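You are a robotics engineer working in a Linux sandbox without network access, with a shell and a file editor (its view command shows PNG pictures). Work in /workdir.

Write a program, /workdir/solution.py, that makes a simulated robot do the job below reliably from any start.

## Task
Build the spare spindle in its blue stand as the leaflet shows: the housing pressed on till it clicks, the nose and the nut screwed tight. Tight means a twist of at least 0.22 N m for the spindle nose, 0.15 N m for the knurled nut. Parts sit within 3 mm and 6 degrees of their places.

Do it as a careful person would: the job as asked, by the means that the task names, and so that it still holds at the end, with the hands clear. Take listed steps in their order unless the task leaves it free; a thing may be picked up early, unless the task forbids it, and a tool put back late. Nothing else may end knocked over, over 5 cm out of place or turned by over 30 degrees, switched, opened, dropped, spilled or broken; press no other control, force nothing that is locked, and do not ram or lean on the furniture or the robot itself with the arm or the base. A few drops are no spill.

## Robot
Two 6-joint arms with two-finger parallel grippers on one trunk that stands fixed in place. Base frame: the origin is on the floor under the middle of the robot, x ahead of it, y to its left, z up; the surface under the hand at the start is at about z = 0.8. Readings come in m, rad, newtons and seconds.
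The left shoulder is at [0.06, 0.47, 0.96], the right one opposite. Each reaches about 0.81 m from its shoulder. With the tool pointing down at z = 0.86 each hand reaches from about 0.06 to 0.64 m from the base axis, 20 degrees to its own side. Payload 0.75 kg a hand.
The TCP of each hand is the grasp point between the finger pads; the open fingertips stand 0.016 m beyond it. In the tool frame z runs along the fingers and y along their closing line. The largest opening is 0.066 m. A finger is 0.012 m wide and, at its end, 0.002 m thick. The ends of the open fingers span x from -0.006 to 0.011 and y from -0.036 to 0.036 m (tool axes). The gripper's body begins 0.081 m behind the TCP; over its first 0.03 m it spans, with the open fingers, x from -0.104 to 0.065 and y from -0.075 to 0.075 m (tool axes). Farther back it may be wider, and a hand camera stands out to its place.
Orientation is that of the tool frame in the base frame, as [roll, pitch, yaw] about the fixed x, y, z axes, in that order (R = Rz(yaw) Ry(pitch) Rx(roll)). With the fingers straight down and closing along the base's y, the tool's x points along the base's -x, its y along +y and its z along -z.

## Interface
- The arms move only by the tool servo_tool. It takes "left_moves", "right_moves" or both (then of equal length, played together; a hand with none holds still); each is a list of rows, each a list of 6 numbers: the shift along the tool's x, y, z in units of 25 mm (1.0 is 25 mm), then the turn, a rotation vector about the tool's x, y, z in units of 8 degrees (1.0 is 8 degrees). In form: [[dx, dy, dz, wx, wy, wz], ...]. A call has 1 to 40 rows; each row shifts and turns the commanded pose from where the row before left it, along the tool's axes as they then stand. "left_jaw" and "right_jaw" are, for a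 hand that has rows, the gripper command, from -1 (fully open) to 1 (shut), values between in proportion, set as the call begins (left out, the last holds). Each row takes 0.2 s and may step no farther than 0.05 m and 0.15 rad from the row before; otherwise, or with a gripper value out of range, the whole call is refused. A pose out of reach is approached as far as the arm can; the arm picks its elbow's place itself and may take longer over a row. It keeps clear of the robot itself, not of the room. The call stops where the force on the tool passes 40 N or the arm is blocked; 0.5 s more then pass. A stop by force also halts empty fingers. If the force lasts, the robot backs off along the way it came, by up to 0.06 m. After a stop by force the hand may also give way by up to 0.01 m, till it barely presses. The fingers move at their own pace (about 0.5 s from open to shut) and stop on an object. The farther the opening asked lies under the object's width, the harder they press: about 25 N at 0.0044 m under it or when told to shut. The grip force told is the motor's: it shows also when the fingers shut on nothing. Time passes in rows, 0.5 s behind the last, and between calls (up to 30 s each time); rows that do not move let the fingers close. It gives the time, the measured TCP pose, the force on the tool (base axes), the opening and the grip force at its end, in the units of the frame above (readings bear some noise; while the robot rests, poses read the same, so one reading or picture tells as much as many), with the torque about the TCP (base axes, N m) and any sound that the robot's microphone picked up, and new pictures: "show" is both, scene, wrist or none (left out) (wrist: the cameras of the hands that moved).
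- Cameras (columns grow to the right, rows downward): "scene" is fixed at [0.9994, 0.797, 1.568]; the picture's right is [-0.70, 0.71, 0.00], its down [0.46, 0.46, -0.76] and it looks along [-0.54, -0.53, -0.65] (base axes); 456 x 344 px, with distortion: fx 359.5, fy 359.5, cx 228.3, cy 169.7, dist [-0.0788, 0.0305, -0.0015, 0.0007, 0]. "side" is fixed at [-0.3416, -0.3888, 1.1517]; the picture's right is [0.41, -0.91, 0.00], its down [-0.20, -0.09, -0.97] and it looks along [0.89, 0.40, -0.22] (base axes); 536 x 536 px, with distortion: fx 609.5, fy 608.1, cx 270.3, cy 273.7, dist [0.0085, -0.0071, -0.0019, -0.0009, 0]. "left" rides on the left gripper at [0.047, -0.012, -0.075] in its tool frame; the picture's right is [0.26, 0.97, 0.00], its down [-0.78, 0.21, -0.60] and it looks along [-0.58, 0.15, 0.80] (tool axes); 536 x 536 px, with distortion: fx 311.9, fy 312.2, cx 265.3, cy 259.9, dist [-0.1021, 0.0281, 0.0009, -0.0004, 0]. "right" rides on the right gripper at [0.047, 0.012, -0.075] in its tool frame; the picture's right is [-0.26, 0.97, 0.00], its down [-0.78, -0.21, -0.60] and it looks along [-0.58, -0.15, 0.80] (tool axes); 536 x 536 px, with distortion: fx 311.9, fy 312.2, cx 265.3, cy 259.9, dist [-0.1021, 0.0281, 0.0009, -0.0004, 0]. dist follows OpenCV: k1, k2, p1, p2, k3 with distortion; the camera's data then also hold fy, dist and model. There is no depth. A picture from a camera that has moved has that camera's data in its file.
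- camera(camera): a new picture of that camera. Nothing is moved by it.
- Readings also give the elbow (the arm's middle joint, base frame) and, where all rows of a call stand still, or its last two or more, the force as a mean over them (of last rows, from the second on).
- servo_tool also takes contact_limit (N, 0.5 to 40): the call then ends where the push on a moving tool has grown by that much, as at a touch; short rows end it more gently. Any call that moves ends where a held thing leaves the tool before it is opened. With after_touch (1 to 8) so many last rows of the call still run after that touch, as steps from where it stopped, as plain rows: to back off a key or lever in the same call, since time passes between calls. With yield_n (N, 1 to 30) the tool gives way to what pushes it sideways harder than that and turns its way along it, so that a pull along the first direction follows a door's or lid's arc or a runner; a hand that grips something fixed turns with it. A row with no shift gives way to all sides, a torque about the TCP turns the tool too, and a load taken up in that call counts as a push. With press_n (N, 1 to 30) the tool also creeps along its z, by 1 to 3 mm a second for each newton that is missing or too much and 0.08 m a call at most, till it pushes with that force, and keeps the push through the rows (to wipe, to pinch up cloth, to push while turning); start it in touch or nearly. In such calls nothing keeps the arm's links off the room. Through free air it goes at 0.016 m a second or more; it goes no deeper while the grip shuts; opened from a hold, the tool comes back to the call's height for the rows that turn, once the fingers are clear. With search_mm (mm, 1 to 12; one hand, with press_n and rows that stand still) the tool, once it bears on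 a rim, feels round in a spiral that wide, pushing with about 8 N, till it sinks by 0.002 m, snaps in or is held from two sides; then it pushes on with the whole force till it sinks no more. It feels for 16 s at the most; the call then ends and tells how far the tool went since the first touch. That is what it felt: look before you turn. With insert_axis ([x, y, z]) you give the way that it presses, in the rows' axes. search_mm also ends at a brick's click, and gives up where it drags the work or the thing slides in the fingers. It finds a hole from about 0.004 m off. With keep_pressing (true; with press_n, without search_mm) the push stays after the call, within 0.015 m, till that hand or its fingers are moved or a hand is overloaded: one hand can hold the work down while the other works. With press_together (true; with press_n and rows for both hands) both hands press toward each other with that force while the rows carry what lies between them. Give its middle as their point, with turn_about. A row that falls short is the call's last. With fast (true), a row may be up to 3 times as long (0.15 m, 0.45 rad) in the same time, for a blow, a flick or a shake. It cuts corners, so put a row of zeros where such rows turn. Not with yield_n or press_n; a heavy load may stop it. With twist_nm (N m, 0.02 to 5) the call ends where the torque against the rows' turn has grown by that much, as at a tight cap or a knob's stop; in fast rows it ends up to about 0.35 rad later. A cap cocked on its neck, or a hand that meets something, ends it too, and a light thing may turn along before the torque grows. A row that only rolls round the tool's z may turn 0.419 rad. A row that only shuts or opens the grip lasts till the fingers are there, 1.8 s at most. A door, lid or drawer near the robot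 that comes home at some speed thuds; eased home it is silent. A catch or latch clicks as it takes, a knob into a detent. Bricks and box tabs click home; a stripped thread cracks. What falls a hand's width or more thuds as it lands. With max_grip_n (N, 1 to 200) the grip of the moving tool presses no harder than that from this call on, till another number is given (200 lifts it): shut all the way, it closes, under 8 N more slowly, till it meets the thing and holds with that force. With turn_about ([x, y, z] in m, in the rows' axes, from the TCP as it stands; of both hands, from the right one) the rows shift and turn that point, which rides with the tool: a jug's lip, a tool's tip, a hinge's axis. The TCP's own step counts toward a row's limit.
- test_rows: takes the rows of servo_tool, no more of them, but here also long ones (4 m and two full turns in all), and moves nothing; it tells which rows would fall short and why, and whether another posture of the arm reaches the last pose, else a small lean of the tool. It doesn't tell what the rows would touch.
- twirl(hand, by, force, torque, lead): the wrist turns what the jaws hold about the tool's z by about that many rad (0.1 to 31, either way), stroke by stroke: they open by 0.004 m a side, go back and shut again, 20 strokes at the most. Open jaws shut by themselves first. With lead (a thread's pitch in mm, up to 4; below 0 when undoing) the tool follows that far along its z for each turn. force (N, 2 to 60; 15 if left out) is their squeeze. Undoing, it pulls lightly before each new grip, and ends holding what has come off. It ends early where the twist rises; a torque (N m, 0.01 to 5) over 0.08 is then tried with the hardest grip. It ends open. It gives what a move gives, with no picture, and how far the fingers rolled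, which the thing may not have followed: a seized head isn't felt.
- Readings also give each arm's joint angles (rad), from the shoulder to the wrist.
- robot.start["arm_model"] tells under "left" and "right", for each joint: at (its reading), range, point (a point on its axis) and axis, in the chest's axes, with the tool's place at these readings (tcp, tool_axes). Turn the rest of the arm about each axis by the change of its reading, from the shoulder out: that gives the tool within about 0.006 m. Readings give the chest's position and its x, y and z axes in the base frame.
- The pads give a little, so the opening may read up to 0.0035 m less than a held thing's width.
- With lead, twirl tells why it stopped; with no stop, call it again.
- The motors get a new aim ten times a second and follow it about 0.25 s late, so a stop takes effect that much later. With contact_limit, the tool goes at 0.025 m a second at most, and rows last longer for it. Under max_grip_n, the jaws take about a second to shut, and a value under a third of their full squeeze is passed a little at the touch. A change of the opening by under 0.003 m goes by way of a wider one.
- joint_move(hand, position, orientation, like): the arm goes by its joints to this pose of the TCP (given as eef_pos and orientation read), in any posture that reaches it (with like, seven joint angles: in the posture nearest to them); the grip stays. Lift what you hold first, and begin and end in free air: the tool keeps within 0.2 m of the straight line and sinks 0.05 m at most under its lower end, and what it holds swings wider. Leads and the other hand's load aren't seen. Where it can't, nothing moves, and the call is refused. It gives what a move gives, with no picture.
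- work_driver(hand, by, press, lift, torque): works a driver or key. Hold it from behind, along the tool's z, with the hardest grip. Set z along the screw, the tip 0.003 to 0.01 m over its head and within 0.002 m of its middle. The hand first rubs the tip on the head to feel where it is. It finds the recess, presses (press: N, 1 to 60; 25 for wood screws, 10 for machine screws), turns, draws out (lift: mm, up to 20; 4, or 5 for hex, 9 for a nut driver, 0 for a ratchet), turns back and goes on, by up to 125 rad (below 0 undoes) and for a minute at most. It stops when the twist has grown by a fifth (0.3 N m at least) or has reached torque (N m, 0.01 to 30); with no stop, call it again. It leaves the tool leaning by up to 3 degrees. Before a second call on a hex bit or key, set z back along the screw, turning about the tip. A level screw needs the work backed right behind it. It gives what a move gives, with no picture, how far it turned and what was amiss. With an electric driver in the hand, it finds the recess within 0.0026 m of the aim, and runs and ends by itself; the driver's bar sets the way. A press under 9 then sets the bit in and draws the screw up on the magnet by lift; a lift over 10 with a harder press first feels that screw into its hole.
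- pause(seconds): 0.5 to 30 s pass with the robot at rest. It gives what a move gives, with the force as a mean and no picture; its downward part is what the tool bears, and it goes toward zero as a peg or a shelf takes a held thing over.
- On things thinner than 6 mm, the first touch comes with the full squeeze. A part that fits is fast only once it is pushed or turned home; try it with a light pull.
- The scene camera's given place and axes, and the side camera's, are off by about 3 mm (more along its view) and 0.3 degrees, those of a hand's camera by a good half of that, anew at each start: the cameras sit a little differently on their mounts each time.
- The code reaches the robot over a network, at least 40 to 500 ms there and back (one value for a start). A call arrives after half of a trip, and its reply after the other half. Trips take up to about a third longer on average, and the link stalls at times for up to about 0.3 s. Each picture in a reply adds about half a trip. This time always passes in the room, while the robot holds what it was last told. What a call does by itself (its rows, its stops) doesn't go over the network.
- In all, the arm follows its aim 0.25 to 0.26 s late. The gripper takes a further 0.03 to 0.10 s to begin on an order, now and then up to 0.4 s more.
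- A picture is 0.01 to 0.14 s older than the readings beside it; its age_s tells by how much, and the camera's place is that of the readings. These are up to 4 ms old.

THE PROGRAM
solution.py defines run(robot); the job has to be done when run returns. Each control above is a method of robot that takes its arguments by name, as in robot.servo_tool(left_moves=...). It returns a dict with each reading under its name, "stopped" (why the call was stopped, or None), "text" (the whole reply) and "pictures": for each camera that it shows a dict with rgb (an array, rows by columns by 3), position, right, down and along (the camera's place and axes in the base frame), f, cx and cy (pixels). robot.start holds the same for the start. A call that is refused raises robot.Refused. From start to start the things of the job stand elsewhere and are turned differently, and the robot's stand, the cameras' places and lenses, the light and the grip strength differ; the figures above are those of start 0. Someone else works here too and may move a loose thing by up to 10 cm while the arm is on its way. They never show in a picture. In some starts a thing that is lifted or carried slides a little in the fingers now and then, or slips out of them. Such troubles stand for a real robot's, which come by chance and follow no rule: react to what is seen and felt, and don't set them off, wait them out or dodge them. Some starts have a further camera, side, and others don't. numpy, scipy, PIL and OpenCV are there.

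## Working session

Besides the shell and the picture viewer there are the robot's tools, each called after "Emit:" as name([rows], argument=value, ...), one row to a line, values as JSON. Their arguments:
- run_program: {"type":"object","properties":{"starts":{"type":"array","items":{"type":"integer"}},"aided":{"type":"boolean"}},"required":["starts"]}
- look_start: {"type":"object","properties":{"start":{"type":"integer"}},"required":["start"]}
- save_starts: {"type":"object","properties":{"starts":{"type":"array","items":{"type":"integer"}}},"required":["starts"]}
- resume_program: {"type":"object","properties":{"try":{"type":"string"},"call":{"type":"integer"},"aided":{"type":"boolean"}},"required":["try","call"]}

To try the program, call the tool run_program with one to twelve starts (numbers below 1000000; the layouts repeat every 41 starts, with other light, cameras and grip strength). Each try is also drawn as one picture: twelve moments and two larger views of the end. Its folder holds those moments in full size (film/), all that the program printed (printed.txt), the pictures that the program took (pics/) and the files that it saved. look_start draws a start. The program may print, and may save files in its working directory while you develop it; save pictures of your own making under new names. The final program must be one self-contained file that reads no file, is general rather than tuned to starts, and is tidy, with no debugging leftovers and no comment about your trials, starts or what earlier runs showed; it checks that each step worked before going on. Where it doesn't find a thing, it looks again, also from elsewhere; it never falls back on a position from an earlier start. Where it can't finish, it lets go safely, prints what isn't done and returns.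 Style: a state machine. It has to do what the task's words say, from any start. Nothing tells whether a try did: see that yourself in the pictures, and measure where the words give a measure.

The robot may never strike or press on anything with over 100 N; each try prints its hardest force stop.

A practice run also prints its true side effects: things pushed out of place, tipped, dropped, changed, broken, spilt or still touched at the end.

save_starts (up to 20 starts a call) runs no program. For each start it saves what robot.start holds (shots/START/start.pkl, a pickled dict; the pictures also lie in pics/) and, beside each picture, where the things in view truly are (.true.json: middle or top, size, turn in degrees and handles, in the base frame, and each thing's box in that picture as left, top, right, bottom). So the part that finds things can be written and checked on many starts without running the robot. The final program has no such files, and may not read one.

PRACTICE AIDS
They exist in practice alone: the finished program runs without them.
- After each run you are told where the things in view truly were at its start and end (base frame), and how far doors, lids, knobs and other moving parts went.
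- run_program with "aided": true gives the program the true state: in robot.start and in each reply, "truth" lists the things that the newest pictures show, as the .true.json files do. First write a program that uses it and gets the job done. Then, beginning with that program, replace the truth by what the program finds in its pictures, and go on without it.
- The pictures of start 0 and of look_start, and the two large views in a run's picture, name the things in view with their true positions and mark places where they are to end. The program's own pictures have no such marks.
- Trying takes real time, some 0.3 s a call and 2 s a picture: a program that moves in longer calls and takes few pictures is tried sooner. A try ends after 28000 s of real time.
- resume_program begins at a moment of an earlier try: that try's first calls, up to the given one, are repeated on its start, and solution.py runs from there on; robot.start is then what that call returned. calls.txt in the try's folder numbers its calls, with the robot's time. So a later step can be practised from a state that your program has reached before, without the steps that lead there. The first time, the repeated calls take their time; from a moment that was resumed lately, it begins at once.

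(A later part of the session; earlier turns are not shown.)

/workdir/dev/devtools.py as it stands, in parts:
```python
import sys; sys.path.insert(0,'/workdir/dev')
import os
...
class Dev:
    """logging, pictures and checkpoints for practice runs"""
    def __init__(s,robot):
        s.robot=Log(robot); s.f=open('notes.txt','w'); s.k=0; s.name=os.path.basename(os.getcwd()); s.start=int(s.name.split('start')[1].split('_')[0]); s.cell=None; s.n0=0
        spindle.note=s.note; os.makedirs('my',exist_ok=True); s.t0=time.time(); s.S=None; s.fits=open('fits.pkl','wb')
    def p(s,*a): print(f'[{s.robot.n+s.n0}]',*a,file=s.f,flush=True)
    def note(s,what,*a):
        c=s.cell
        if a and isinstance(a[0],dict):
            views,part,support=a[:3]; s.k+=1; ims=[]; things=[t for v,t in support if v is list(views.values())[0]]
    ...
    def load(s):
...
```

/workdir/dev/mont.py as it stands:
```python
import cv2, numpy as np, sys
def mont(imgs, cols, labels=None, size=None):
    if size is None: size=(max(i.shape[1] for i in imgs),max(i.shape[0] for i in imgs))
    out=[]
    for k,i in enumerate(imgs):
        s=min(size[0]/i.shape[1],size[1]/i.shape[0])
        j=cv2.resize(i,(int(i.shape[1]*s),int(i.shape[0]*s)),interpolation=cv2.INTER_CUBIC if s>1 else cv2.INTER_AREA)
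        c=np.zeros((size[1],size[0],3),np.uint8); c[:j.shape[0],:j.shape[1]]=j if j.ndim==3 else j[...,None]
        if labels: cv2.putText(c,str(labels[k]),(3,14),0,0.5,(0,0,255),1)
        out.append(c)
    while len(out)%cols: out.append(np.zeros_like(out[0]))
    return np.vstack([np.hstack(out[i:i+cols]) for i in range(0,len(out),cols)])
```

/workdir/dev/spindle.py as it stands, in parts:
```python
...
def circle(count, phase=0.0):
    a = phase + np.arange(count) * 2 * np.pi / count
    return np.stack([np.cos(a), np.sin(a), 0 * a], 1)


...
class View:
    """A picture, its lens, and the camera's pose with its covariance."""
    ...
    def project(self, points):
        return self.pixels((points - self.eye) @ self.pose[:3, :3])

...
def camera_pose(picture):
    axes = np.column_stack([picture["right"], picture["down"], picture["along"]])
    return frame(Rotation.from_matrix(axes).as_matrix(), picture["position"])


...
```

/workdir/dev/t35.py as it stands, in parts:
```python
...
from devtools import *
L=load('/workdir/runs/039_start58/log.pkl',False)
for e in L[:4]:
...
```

```bash
cd /workdir; grep -h -E "sink|TRUTH|#.*(down|left)|lean [0-9]+$" runs/022_start7/notes.txt  | sed -E 's/ lag \[[^]]*\]//; s/ +/ /g; s/stand:[0-9/.]* //g' | cut -c1-110 | head -75; grep -h -E "sink|TRUTH|#.*(down|left)|lean [0-9]+$" runs/028_start7/notes.txt  | sed -E 's/ lag \[[^]]*\]//; s/ +/ /g; s/stand:[0-9/.]* //g' | cut -c1-110 | head -40; grep -h -A3 -B3 "search" runs/031_start7/notes.txt | cut -c1-420 | head -20
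```

```text
[41] sink [-0.51 -0.06] 30.6 [-0.01 0.12] owed 0.0 F [ 0.1 -0.9 0.1]
[42] sink [-0.57 0.02] 28.2 [-0.02 0.12] owed 0.0 F [ 0.3 -0.6 1.3]
[43] sink [-0.48 0.43] 25.6 [0.03 0.02] owed 0.0 F [0.6 0.1 0.7]
[44] sink [-0.03 -0.02] 25.5 [-0.06 0.16] owed 1.9 F [-1.4 1.4 2.4]
[45] sink [ 0.3 -0.45] 25.4 [-0.12 0.26] owed 3.9 F [-3.9 4.7 5.3]
[46] sink [ 0.42 -0.47] 25.3 [-0.25 0.31] owed 5.8 F [-5.4 6.2 9.5]
[47] #3 down rear cover [ 0.19 -0.37 25.09] tilt [-0.3 0.4] cover:559/0.59 cover:179/0.70
[51] #4 left rear cover [ 0.32 -0.46 25.15] tilt [-0.5 0.7] cover:504/0.60 cover:315/0.65
[52] TRUTH rear cover [ 0. 0. 25.] tilt 0 yaw -32.0 [25. 51.]
[52] TRUTH rotor [ 80. 225. 2.] tilt 0 yaw -90.0 [ 2. 158.]
[53] small bearing left 1.31 lean 35
[66] TRUTH small bearing [-19. 235. 48.] tilt 0 yaw -15.0 [48. 60.]
[78] sink [0.14 0.2 ] 48.4 [ 0.2 -0.05] owed 1.0 F [-0.6 -0.8 1. ]
[79] sink [0.12 0.11] 46.7 [ 0.33 -0.12] owed 0.0 F [-0.5 0.4 2.1]
[80] sink [ 0.37 -0.21] 46.4 [ 0.2 -0.05] owed 1.7 F [-2.9 2.5 3.9]
[81] sink [ 0.43 -0.43] 46.3 [0.12 0.11] owed 3.6 F [-4.7 6.2 10.2]
[82] sink [ 0.47 -0.55] 46.3 [-0. 0.17] owed 5.6 F [-6.1 7.9 12.8]
[83] #10 down small bearing [ 0.51 -0.52 46.52] tilt [ 0.2 -0.4] bearing:190/0.74 bearing:56/0.79
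[87] #11 left small bearing [ 0.1 0.19 44.9 ] tilt [0.8 0. ] bearing:171/0.75 bearing:117/0.81
[88] TRUTH small bearing [ 0. 0. 45.] tilt 0 yaw -144.0 [45. 57.]
[88] TRUTH rotor [ 80. 225. 2.] tilt 0 yaw -90.0 [ 2. 158.]
[89] rotor left 1.53 lean 30
[103] TRUTH rotor [ 78. 226. 63.] tilt 1 yaw -90.0 [ 63. 219.]
[115] sink [ 0.88 -1.03] 55.9 [ 0.67 -0.08] owed 0.0 F [-0.7 0.1 -1.5]
[116] sink [ 1.17 -1.47] 54.6 [0.62 0.02] owed 0.0 F [-0.5 0.2 -1.6]
[117] sink [ 0.5 -0.98] 51.1 [0.62 0.02] owed 0.0 F [ 1.2 -3.6 -0.3]
[118] sink [ 0.89 -0.94] 44.6 [0.41 0.36] owed 0.0 F [ 1. -3.2 0. ]
[119] sink [ 0.42 -0.35] 34.1 [0.44 0.25] owed 0.0 F [ 0.4 -0.9 -1.2]
[120] sink [ 0.28 -0.16] 31.9 [0.34 0.33] owed 0.0 F [ 0.5 -1. 6.4]
[121] sink [ 0.89 -0.98] 31.9 [0.22 0.59] owed 2.0 F [-1.4 -0.1 8.1]
[122] sink [ 1.26 -1.44] 31.9 [0.13 0.8 ] owed 4.0 F [-1.7 0.2 9.5]
[123] sink [ 1.55 -2.14] 31.9 [0.06 0.95] owed 6.0 F [-0.9 -0.7 10.4]
[124] #17 down rotor [ 1.73 -1.86 31.61] tilt [-0.1 0.4] rotor:439/0.63 rotor:181/0.45
[128] #18 left rotor [ 0.57 -0.6 30.54] tilt [-0.1 0.2] rotor:410/0.58 rotor:228/0.60
[129] TRUTH rotor [ 1. 0. 29.] tilt 0 yaw -170.0 [ 29. 185.]
[130] motor housing left 0.19 lean 30
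[143] TRUTH motor housing [ 50. 106. 37.5] tilt 1 yaw 39.0 [ 37. 112.]
[155] sink [0.27 0.01] 185.0 [-0.59 0.52] owed 0.0 F [ 3.8 -6.2 -2.5]
[156] sink [0.18 0.18] 182.7 [-0.53 0.41] owed 0.0 F [ 4. -5.1 -1.7]
[157] sink [0.4 0.34] 179.6 [-0.49 0.31] owed 0.0 F [ 3.2 -5.1 -0.4]
[158] sink [0.19 0.07] 169.2 [-0.48 0.31] owed 0.0 F [ 4.6 -5.3 -2.3]
[159] sink [-0.13 0.19] 157.9 [-0.37 0.3 ] owed 0.0 F [ 4.4 -6. -2.4]
[160] sink [-0.49 0.42] 146.5 [-0.32 0.19] owed 0.0 F [ 4.8 -6.8 -2. ]
[161] sink [-0.86 1.18] 136.9 [-0.32 0.19] owed 0.0 F [ 5.5 -6. -2.1]
[162] sink [-0.93 1.05] 129.1 [-0.49 0.31] owed 0.0 F [ 3.2 -5.6 -2.9]
[163] sink [-1.1 1.49] 120.3 [-0.54 0.53] owed 0.0 F [ 3.3 -4.4 -2.7]
[164] sink [-0.64 0.79] 114.6 [-0.8 0.85] owed 0.0 F [ 3.7 -4.3 -2.3]
[165] sink [-1.01 0.85] 106.0 [-0.97 0.96] owed 0.0 F [ 2.4 -2.1 -2.8]
[166] sink [-0.02 -0.03] 101.4 [-1.38 1.6 ] owed 5.4 F [ 1.2 -2.6 -2.6]
[167] sink [-0.24 -0.15] 99.9 [-1.37 1.6 ] owed 0.0 F [ 2.5 -2.5 -2.7]
[168] sink [ 0.01 -0.49] 94.1 [-1.61 1.86] owed 0.0 F [ 0.3 -0.8 -2.4]
[169] sink [-0.2 -0.72] 88.6 [-1.78 2.22] owed 0.0 F [ 0.6 -0.4 -2.5]
[170] sink [-0.43 -0.12] 79.7 [-1.89 2.3 ] owed 0.0 F [ 0.3 -1.8 -2.3]
[171] sink [-0.25 -0.32] 70.4 [-1.99 2.37] owed 0.0 F [ 1. -2.6 -2.3]
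[172] sink [-0.84 0.01] 59.7 [-1.96 2.38] owed 0.0 F [ 0.6 -1.5 -2.3]
[173] sink [-0.35 0.18] 49.6 [-1.98 2.37] owed 0.0 F [-1.2 -0.7 -1.5]
[174] sink [-0.44 -0.52] 46.7 [-2.01 2.42] owed 0.0 F [-0.9 -0.3 0.2]
[175] sink [ 0.06 -1.12] 46.1 [-2.15 2.73] owed 1.8 F [ 0.5 -2.1 4. ]
[176] sink [ 0.23 -2.19] 45.5 [-2.27 3.11] owed 3.3 F [ 0.7 -3.1 3.7] heard: snap
[177] sink [ 0.28 -2.31] 45.4 [-2.23 3.13] owed 5.2 F [-0.7 -1.9 4.4]
[178] #24 down motor housing [ 0.23 -0. 44.69] tilt [-1.9 1.5] housing:631/0.52 housing:155/0.66
[182] #25 left motor housing [-0.35 0.71 44.72] tilt [-0.3 0.4] housing:533/0.57 rotor:238/0.71 housing:238/0.
[183] TRUTH motor housing [ 0. 0. 44.5] tilt 0 yaw 21.0 [ 44. 119.]
[183] TRUTH rotor [ 0. 0. 29.] tilt 0 yaw -170.0 [ 29. 185.]
[412] dust ring left 0.49 lean 35
[425] TRUTH dust ring [ -81. -117. 44.5] tilt 0 yaw -128.0 [44. 53.]
[437] sink [ 0.07 -0.51] 186.3 [ 0.23 -0.29] owed 1.7 F [ 0.8 -1.4 1.3]
[438] sink [-0.02 0.53] 182.5 [ 0.27 -0.4 ] owed 0.0 F [ 1.1 -0.9 0.5]
[439] sink [0.35 0.11] 180.7 [ 0.17 -0.19] owed 0.0 F [ 0.6 -1.4 1.5]
[440] sink [-0.04 -0.26] 170.0 [ 0.06 -0.06] owed 0.0 F [ 1.8 -0.6 1.2]
[441] sink [-0.34 0.29] 158.3 [ 0.05 -0.07] owed 0.0 F [-0.1 -0.5 1.2]
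[442] sink [ 0.01 -0.47] 150.0 [ 0.02 -0.1 ] owed 0.0 F [ 0. -0.6 2.5]
[443] sink [-0.44 0.06] 145.7 [-0. -0.1] owed 0.0 F [-0.1 -0.9 2.9]
[444] sink [ 0.11 -0.36] 145.6 [-0.12 0.03] owed 1.9 F [0. 0. 5.8]
[445] sink [ 0.56 -0.79] 145.8 [-0.21 0.24] owed 4.2 F [-1.4 1.7 5.5]
[446] sink [ 0.96 -1.63] 145.8 [-0.46 0.57] owed 6.2 F [0.3 1.2 8. ]
[447] #6 down dust ring [ 0.4 -1.55 145.31] tilt [ 0.1 -0.1] ring:86/0.76 ring:51/0.76
[451] #7 left dust ring [ -0.85 0.2 145.1 ] tilt [-0.2 0. ] ring:100/0.82 rotor:74/0.69 ring:84/0.77 rotor:65/
[452] TRUTH dust ring [ -1. -1. 145.5] tilt 0 yaw -117.0 [145. 154.]
[452] TRUTH rotor [ 0. -1. 29.] tilt 0 yaw 169.0 [ 29. 185.]
[453] brass collet right 0.49 lean 25
[466] TRUTH brass collet [ 16. -170. 47.] tilt 0 yaw 104.0 [47. 65.]
[478] sink [-0.41 0.47] 182.8 [ 0.23 -0.15] owed 0.0 F [0.8 1.6 1.8]
[479] sink [-0.39 0.68] 181.5 [ 0.24 -0.15] owed 0.0 F [-0.2 0.4 1.4]
[480] sink [-0.46 0.39] 180.0 [ 0.24 -0.15] owed 0.0 F [1.3 1.1 1.6]
[481] sink [1.23 0.82] 175.5 [ 0.08 -0.46] owed 0.0 F [1.2 2.4 7.2]
[482] sink [0.82 0.83] 175.4 [-0.05 -0.71] owed 4.2 F [ 2. 2.7 12.1]
[483] sink [0.77 0.86] 175.5 [-0.33 -1.02] owed 6.3 F [ 0.9 3.4 13.9]
[484] sink [1.57 1.94] 175.4 [-0.5 -1.25] owed 8.3 F [ 2.4 2.9 13.7]
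[485] #13 down brass collet [ 2.14 3.81 174.02] tilt [-1. -1.6] collet:34/0.64 collet:27/0.46
[489] #14 left brass collet [ -0.53 0.41 174.46] tilt [ 0.3 -1.4] collet:44/0.65 rotor:42/0.69 collet:43/0.75 
[490] TRUTH brass collet [ 0. -1. 175.] tilt 0 yaw 133.0 [175. 193.]
[490] TRUTH rotor [ 0. -1. 29.] tilt 0 yaw 169.0 [ 29. 185.]
[491] long trimming burr right inf lean 25
[504] TRUTH long trimming burr [ 90. -221. 47.] tilt 0 yaw -90.0 [47. 97.]
[562] eased [ -3.18  -0.15 208.63] [0.23 0.04] F [-4.2 -5.8 -3.2] T [ 0.08 -0.04  0.03] lag [ -1.21   1.89  13.28  18.91 -21.54   0.5 ] [] 1136.6
[563] search [  1.86   2.34 187.59] [-0.15 -0.54] F [-0.4  1.3  2. ] T [-0.04  0.01  0.01] lag [ -1.55   1.01  23.27  34.17 -30.72   2.4 ] ['the right tool went since the first touch: [0.003, -0.0005, -0.0192]', 'stopped in row 3 (right hand): it sank and bears again, or is held from two sides; the commanded pose is now the measured one'] 1149.4
[564] rest [  1.86   2.24 187.59] [-0.16 -0.54] F [-1.2 -0.1  0.5] T [-0.03 -0.02 -0.02] lag [ -1.55   1.11  23.27  34.17 -30.72   2.4 ] [] 1150.6
[565] #1 on knurled nut [  2.63   2.68 187.76] tilt [ 0. -0.] stand:35/0.66 nut:123/0.73 nut:70/0.75
[566] TRUTH knurled nut [  3.   2. 187.] tilt 1 yaw -110.0 [187. 209.]
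[566] TRUTH long trimming burr [  2.   2. 175.] tilt 4 yaw -31.0 [175. 225.]
[567] search [  0.49   1.48 179.09] [-0.85 -0.93] F [-1.5 -0.5  0.1] T [-0.04 -0.06  0.01] lag [ -1.28   1.42  23.07  34.04 -30.39   2.74] ['the right tool went since the first touch: [-0.0031, -0.0026, -0.009]', 'stopped in row 3 (right hand): it sank and bears again, or is held from two sides; the commanded pose is now the measured one'] 1160.7
[568] rest [  0.49   1.58 179.09] [-0.85 -0.93] F [-1.5 -1.4 -1. ] T [-0.02 -0.05 -0.03] lag [ -1.28   1.32  23.07  34.04 -30.39   2.74] [] 1161.9
[569] #2 on knurled nut [  0.25   0.9  179.21] tilt [-0.1  0.3] stand:41/0.66 nut:128/0.72 nut:69/0.72
[570] TRUTH knurled nut [  1.   1. 178.] tilt 1 yaw -111.0 [178. 201.]
```

```bash
cd /workdir; cat > dev/t45.py <<'E'
import sys; sys.path.insert(0,'/workdir/dev')
from devtools import *
st=load('/workdir/runs/039_start58/log.pkl')[0]['r']; p=st['pictures']['scene']; v=View(p,camera_pose(p))
im=cv2.resize(v.rgb[...,::-1],None,fx=2.5,fy=2.5,interpolation=cv2.INTER_CUBIC)
for x,y in ((-0.16,-0.47),(-0.3,0),(-0.34,-0.39),(0.06,-0.47),(-0.2,-0.2)):
    for z in np.arange(0.83,1.3,0.02):
        u=v.project(np.array([x,y,z]))*2.5; cv2.circle(im,(int(u[0]),int(u[1])),2,(0,0,255),-1)
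    cv2.putText(im,f'{x},{y}',(int(u[0]),int(u[1])+20),0,0.5,(0,255,0),1)
cv2.imwrite('v/a.png',im); print([k for k in load('/workdir/runs/022_start7/log.pkl',False)[176]['r'] if 'left' not in k and 'right' not in k])
E
rm -f v/a.png; python dev/t45.py
```

```text
Traceback (most recent call last):
  File "/workdir/dev/t45.py", line 9, in <module>
    cv2.imwrite('v/a.png',im); print([k for k in load('/workdir/runs/022_start7/log.pkl',False)[176]['r'] if 'left' not in k and 'right' not in k])
                                                 ~~~~~~~~~~~~~~~~~~~~~~~~~~~~~~~~~~~~~~~~~~~~~~^^^^^
IndexError: list index out of range
```

View /workdir/v/a.png

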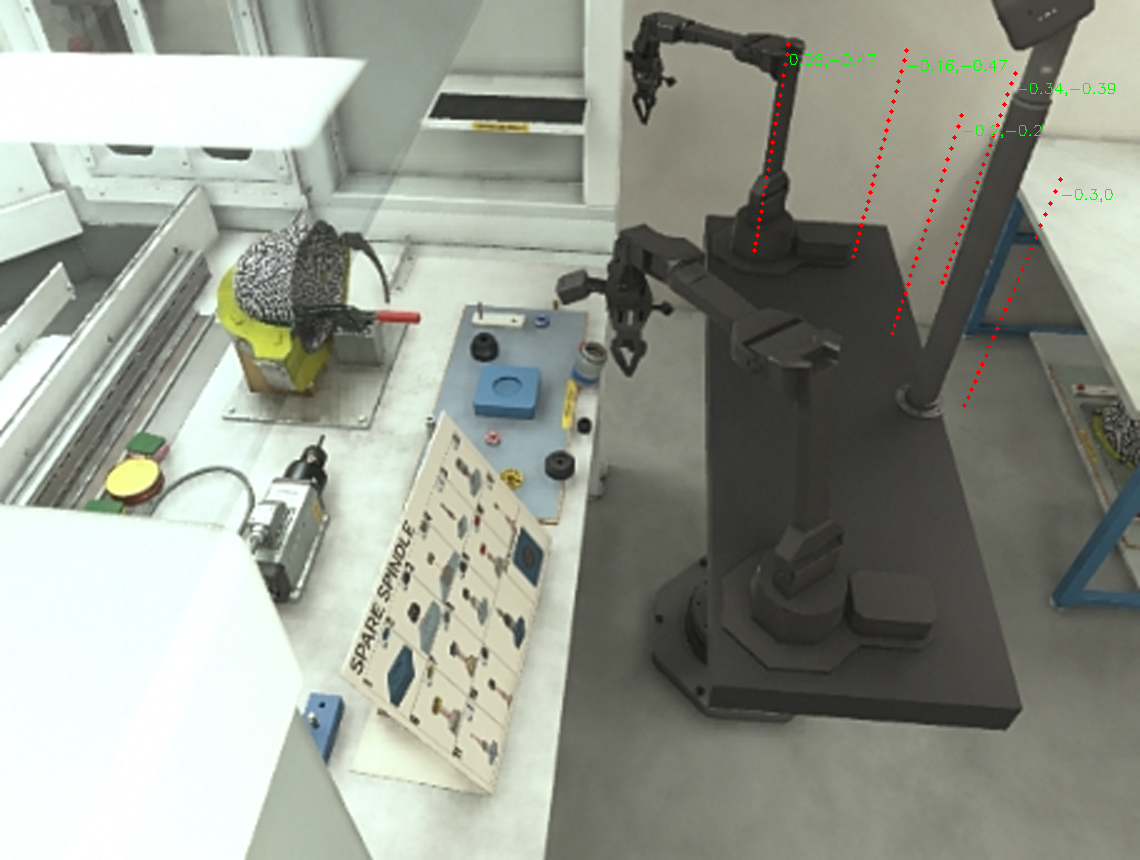

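```bash
cd /workdir; python - <<'E'
import sys; sys.path.insert(0,'dev')
from logw import load
import glob,collections
C=collections.Counter()
for f in sorted(glob.glob('runs/0[23]*/log.pkl')):
    for e in load(f,False):
        r=e['r']
        if 'heard' in r.get('text',''): C['heard',str(r.get('heard'))]+=1
        if r.get('stopped'): C[r['stopped'][14:120]]+=1
for k,v in C.items(): print(v,k)
print([k for k in r if 'left' not in k and 'right' not in k])
E
grep -h "turn" runs/025_start7/notes.txt runs/026_start7/notes.txt runs/027_start7/notes.txt | sed -E 's/ lag \[[^]]*\]//; s/ +/ /g' | cut -c1-130 | tail -14; grep -h TRUTH runs/026_start7/notes.txt runs/027_start7/notes.txt | sed -E 's/ +/ /g' | cut -c1-150
```

```text
1 ('heard', 'snap')
1 ('heard', 'pop')
2  3 (right hand): it sank and bears again, or is held from two sides; the commanded pose is now the measure
1  10 (right hand): the force on the tool passed its limit at 40 N (the readings are from after the stop); t
['stopped', 'text', 'time_s', 'chest position', 'chest axes', 'pictures']
[377] turn 54.5 pinch [ -0.67 -1.66 125.15] F [4.2 4.8 2.1] T [-0.09 0.03 0.05] 53.7 773.6
[378] turn -10.7 pinch [ 0.16 -1.64 124.23] F [-0.6 -6.3 3.5] T [-0.12 0. 0.07] 53.7 778.7
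[385] turn 54.3 pinch [ -1.32 -0.84 122.15] F [ 5.3 6.1 -0.1] T [-0.03 0.17 0.05] 54.6 797.2
[386] turn -10.6 pinch [ -0.38 -0.83 121.43] F [-1.8 -7.1 1.2] T [ 0.2 -0.07 0.08] 54.6 802.2
[393] turn 54.7 pinch [ -0.9 -1.6 121.9] F [4.6 6.4 2. ] T [-0.09 -0.09 0.02] 54.4 820.9
[394] turn -10.7 pinch [ -0.58 -0.71 121.37] F [-0.3 -6. 1. ] T [ 0.04 -0.02 0.11] 54.4 826.0
[402] turn 54.4 pinch [ -1.8 -1.75 121.33] F [4.3 4.8 2. ] T [-0.05 0.23 0.02] 54.1 845.4
[403] turn -10.7 pinch [ -2.44 0.42 121.11] F [-2.2 -6.2 1.5] T [0.24 0. 0.2 ] 53.9 850.3
[411] turn 54.2 pinch [ -0.95 -2.05 120.36] F [5.1 5.4 1.8] T [-0.19 0.06 0.12] 53.7 869.9
[412] turn -11.4 pinch [ -2.17 0.58 119.96] F [-1.8 -6.4 2.3] T [ 0.24 -0.06 0.15] 53.7 874.9
[420] turn 54.0 pinch [ -3.28 -1.13 118.81] F [3.7 4.1 1.4] T [-0.03 0.23 0.08] 54.1 894.6
[421] turn -10.9 pinch [ -3.24 1.3 118.73] F [-2.2 -7.4 0.6] T [ 0.24 -0.07 0.19] 54.1 899.7
[428] turn 54.7 pinch [ -0.65 -1.05 119.39] F [5.5 5.6 0.8] T [-0.17 0.04 0.04] 54.5 918.2
[429] turn -10.8 pinch [ -1.56 -0.03 118.99] F [-1.9 -5.7 1.9] T [-0.08 -0.03 0.15] 54.5 923.3
[316] TRUTH nose [ 0. -1. 113.] t0 y-128.0 | housing [ 0. -1. 43.5] t0 y19.0 | cover [ 0. -1. 25.] t0 y-33.0 | rotor [ 0. -1. 29.] t0 y-171.0
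[325] TRUTH nose [ 0. -1. 113.] t0 y122.0 | housing [ 0. -1. 43.5] t0 y16.0 | cover [ 0. -1. 25.] t0 y-33.0 | rotor [ 0. -1. 29.] t0 y-172.0
[334] TRUTH nose [ 0. -1. 114.] t0 y11.0 | housing [ 0. -1. 45.5] t0 y14.0 | cover [ 0. -1. 25.] t0 y-34.0 | rotor [ 0. -1. 29.] t0 y-173.0
[343] TRUTH nose [ 0. -1. 112.] t0 y-101.0 | housing [ 0. -1. 43.5] t0 y12.0 | cover [ 0. -1. 25.] t0 y-34.0 | rotor [ 0. -1. 29.] t0 y-174.0
[353] TRUTH nose [ 0. -1. 112.] t0 y145.0 | housing [ 0. -1. 43.5] t0 y9.0 | cover [ 0. -1. 25.] t0 y-35.0 | rotor [ 0. -1. 29.] t0 y-175.0
[362] TRUTH nose [ 0. -1. 111.] t0 y33.0 | housing [ 0. -1. 43.5] t0 y8.0 | cover [ 0. -1. 25.] t0 y-36.0 | rotor [ 0. -1. 29.] t0 y-176.0
[371] TRUTH nose [ -1. -1. 111.] t0 y-79.0 | housing [-1. -1. 43.5] t0 y6.0 | cover [ 0. -1. 25.] t0 y-37.0 | rotor [-1. -1. 29.] t0 y-177.0
[381] TRUTH nose [ -1. -1. 110.] t0 y169.0 | housing [-1. -1. 43.5] t0 y4.0 | cover [-1. -1. 25.] t0 y-38.0 | rotor [-1. -1. 29.] t0 y-178.0
[390] TRUTH nose [ -1. -1. 110.] t0 y57.0 | housing [-1. -1. 43.5] t0 y2.0 | cover [ 0. -1. 25.] t0 y-39.0 | rotor [-1. -1. 29.] t0 y-179.0
[381] TRUTH nose [ 0. -1. 110.] t0 y161.0 | housing [ 0. -1. 43.5] t0 y-48.0 | cover [ 0. -1. 25.] t0 y-37.0 | rotor [ 0. -1. 29.] t0 y-177.0
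[389] TRUTH nose [ 0. -1. 110.] t0 y31.0 | housing [ 0. -1. 43.5] t0 y-50.0 | cover [ 0. -1. 25.] t0 y-38.0 | rotor [ 0. -1. 29.] t0 y-178.0
[397] TRUTH nose [ 0. -1. 109.] t0 y-99.0 | housing [ 0. -1. 43.5] t0 y-54.0 | cover [ 0. 0. 25.] t0 y-39.0 | rotor [ 0. -1. 29.] t0 y-180.0
[406] TRUTH nose [ -1. 0. 109.] t0 y132.0 | housing [-1. 0. 43.5] t0 y-147.0 | cover [-1. 0. 25.] t0 y-51.0 | rotor [-1. -1. 29.] t0 y169.0
[415] TRUTH nose [ -1. 0. 109.] t0 y1.0 | housing [-1. 0. 43.5] t0 y82.0 | cover [-1. 0. 25.] t0 y-70.0 | rotor [-1. 0. 29.] t0 y150.0
[424] TRUTH nose [ -1. 0. 109.] t0 y-129.0 | housing [-1. 0. 43.5] t0 y-48.0 | cover [-1. 0. 25.] t0 y-90.0 | rotor [-1. 0. 29.] t0 y129.0
[432] TRUTH nose [ 0. 0. 109.] t0 y100.0 | housing [ 0. 0. 43.5] t0 y-178.0 | cover [ 0. 0. 25.] t0 y-98.0 | rotor [ 0. 0. 29.] t0 y122.0
```

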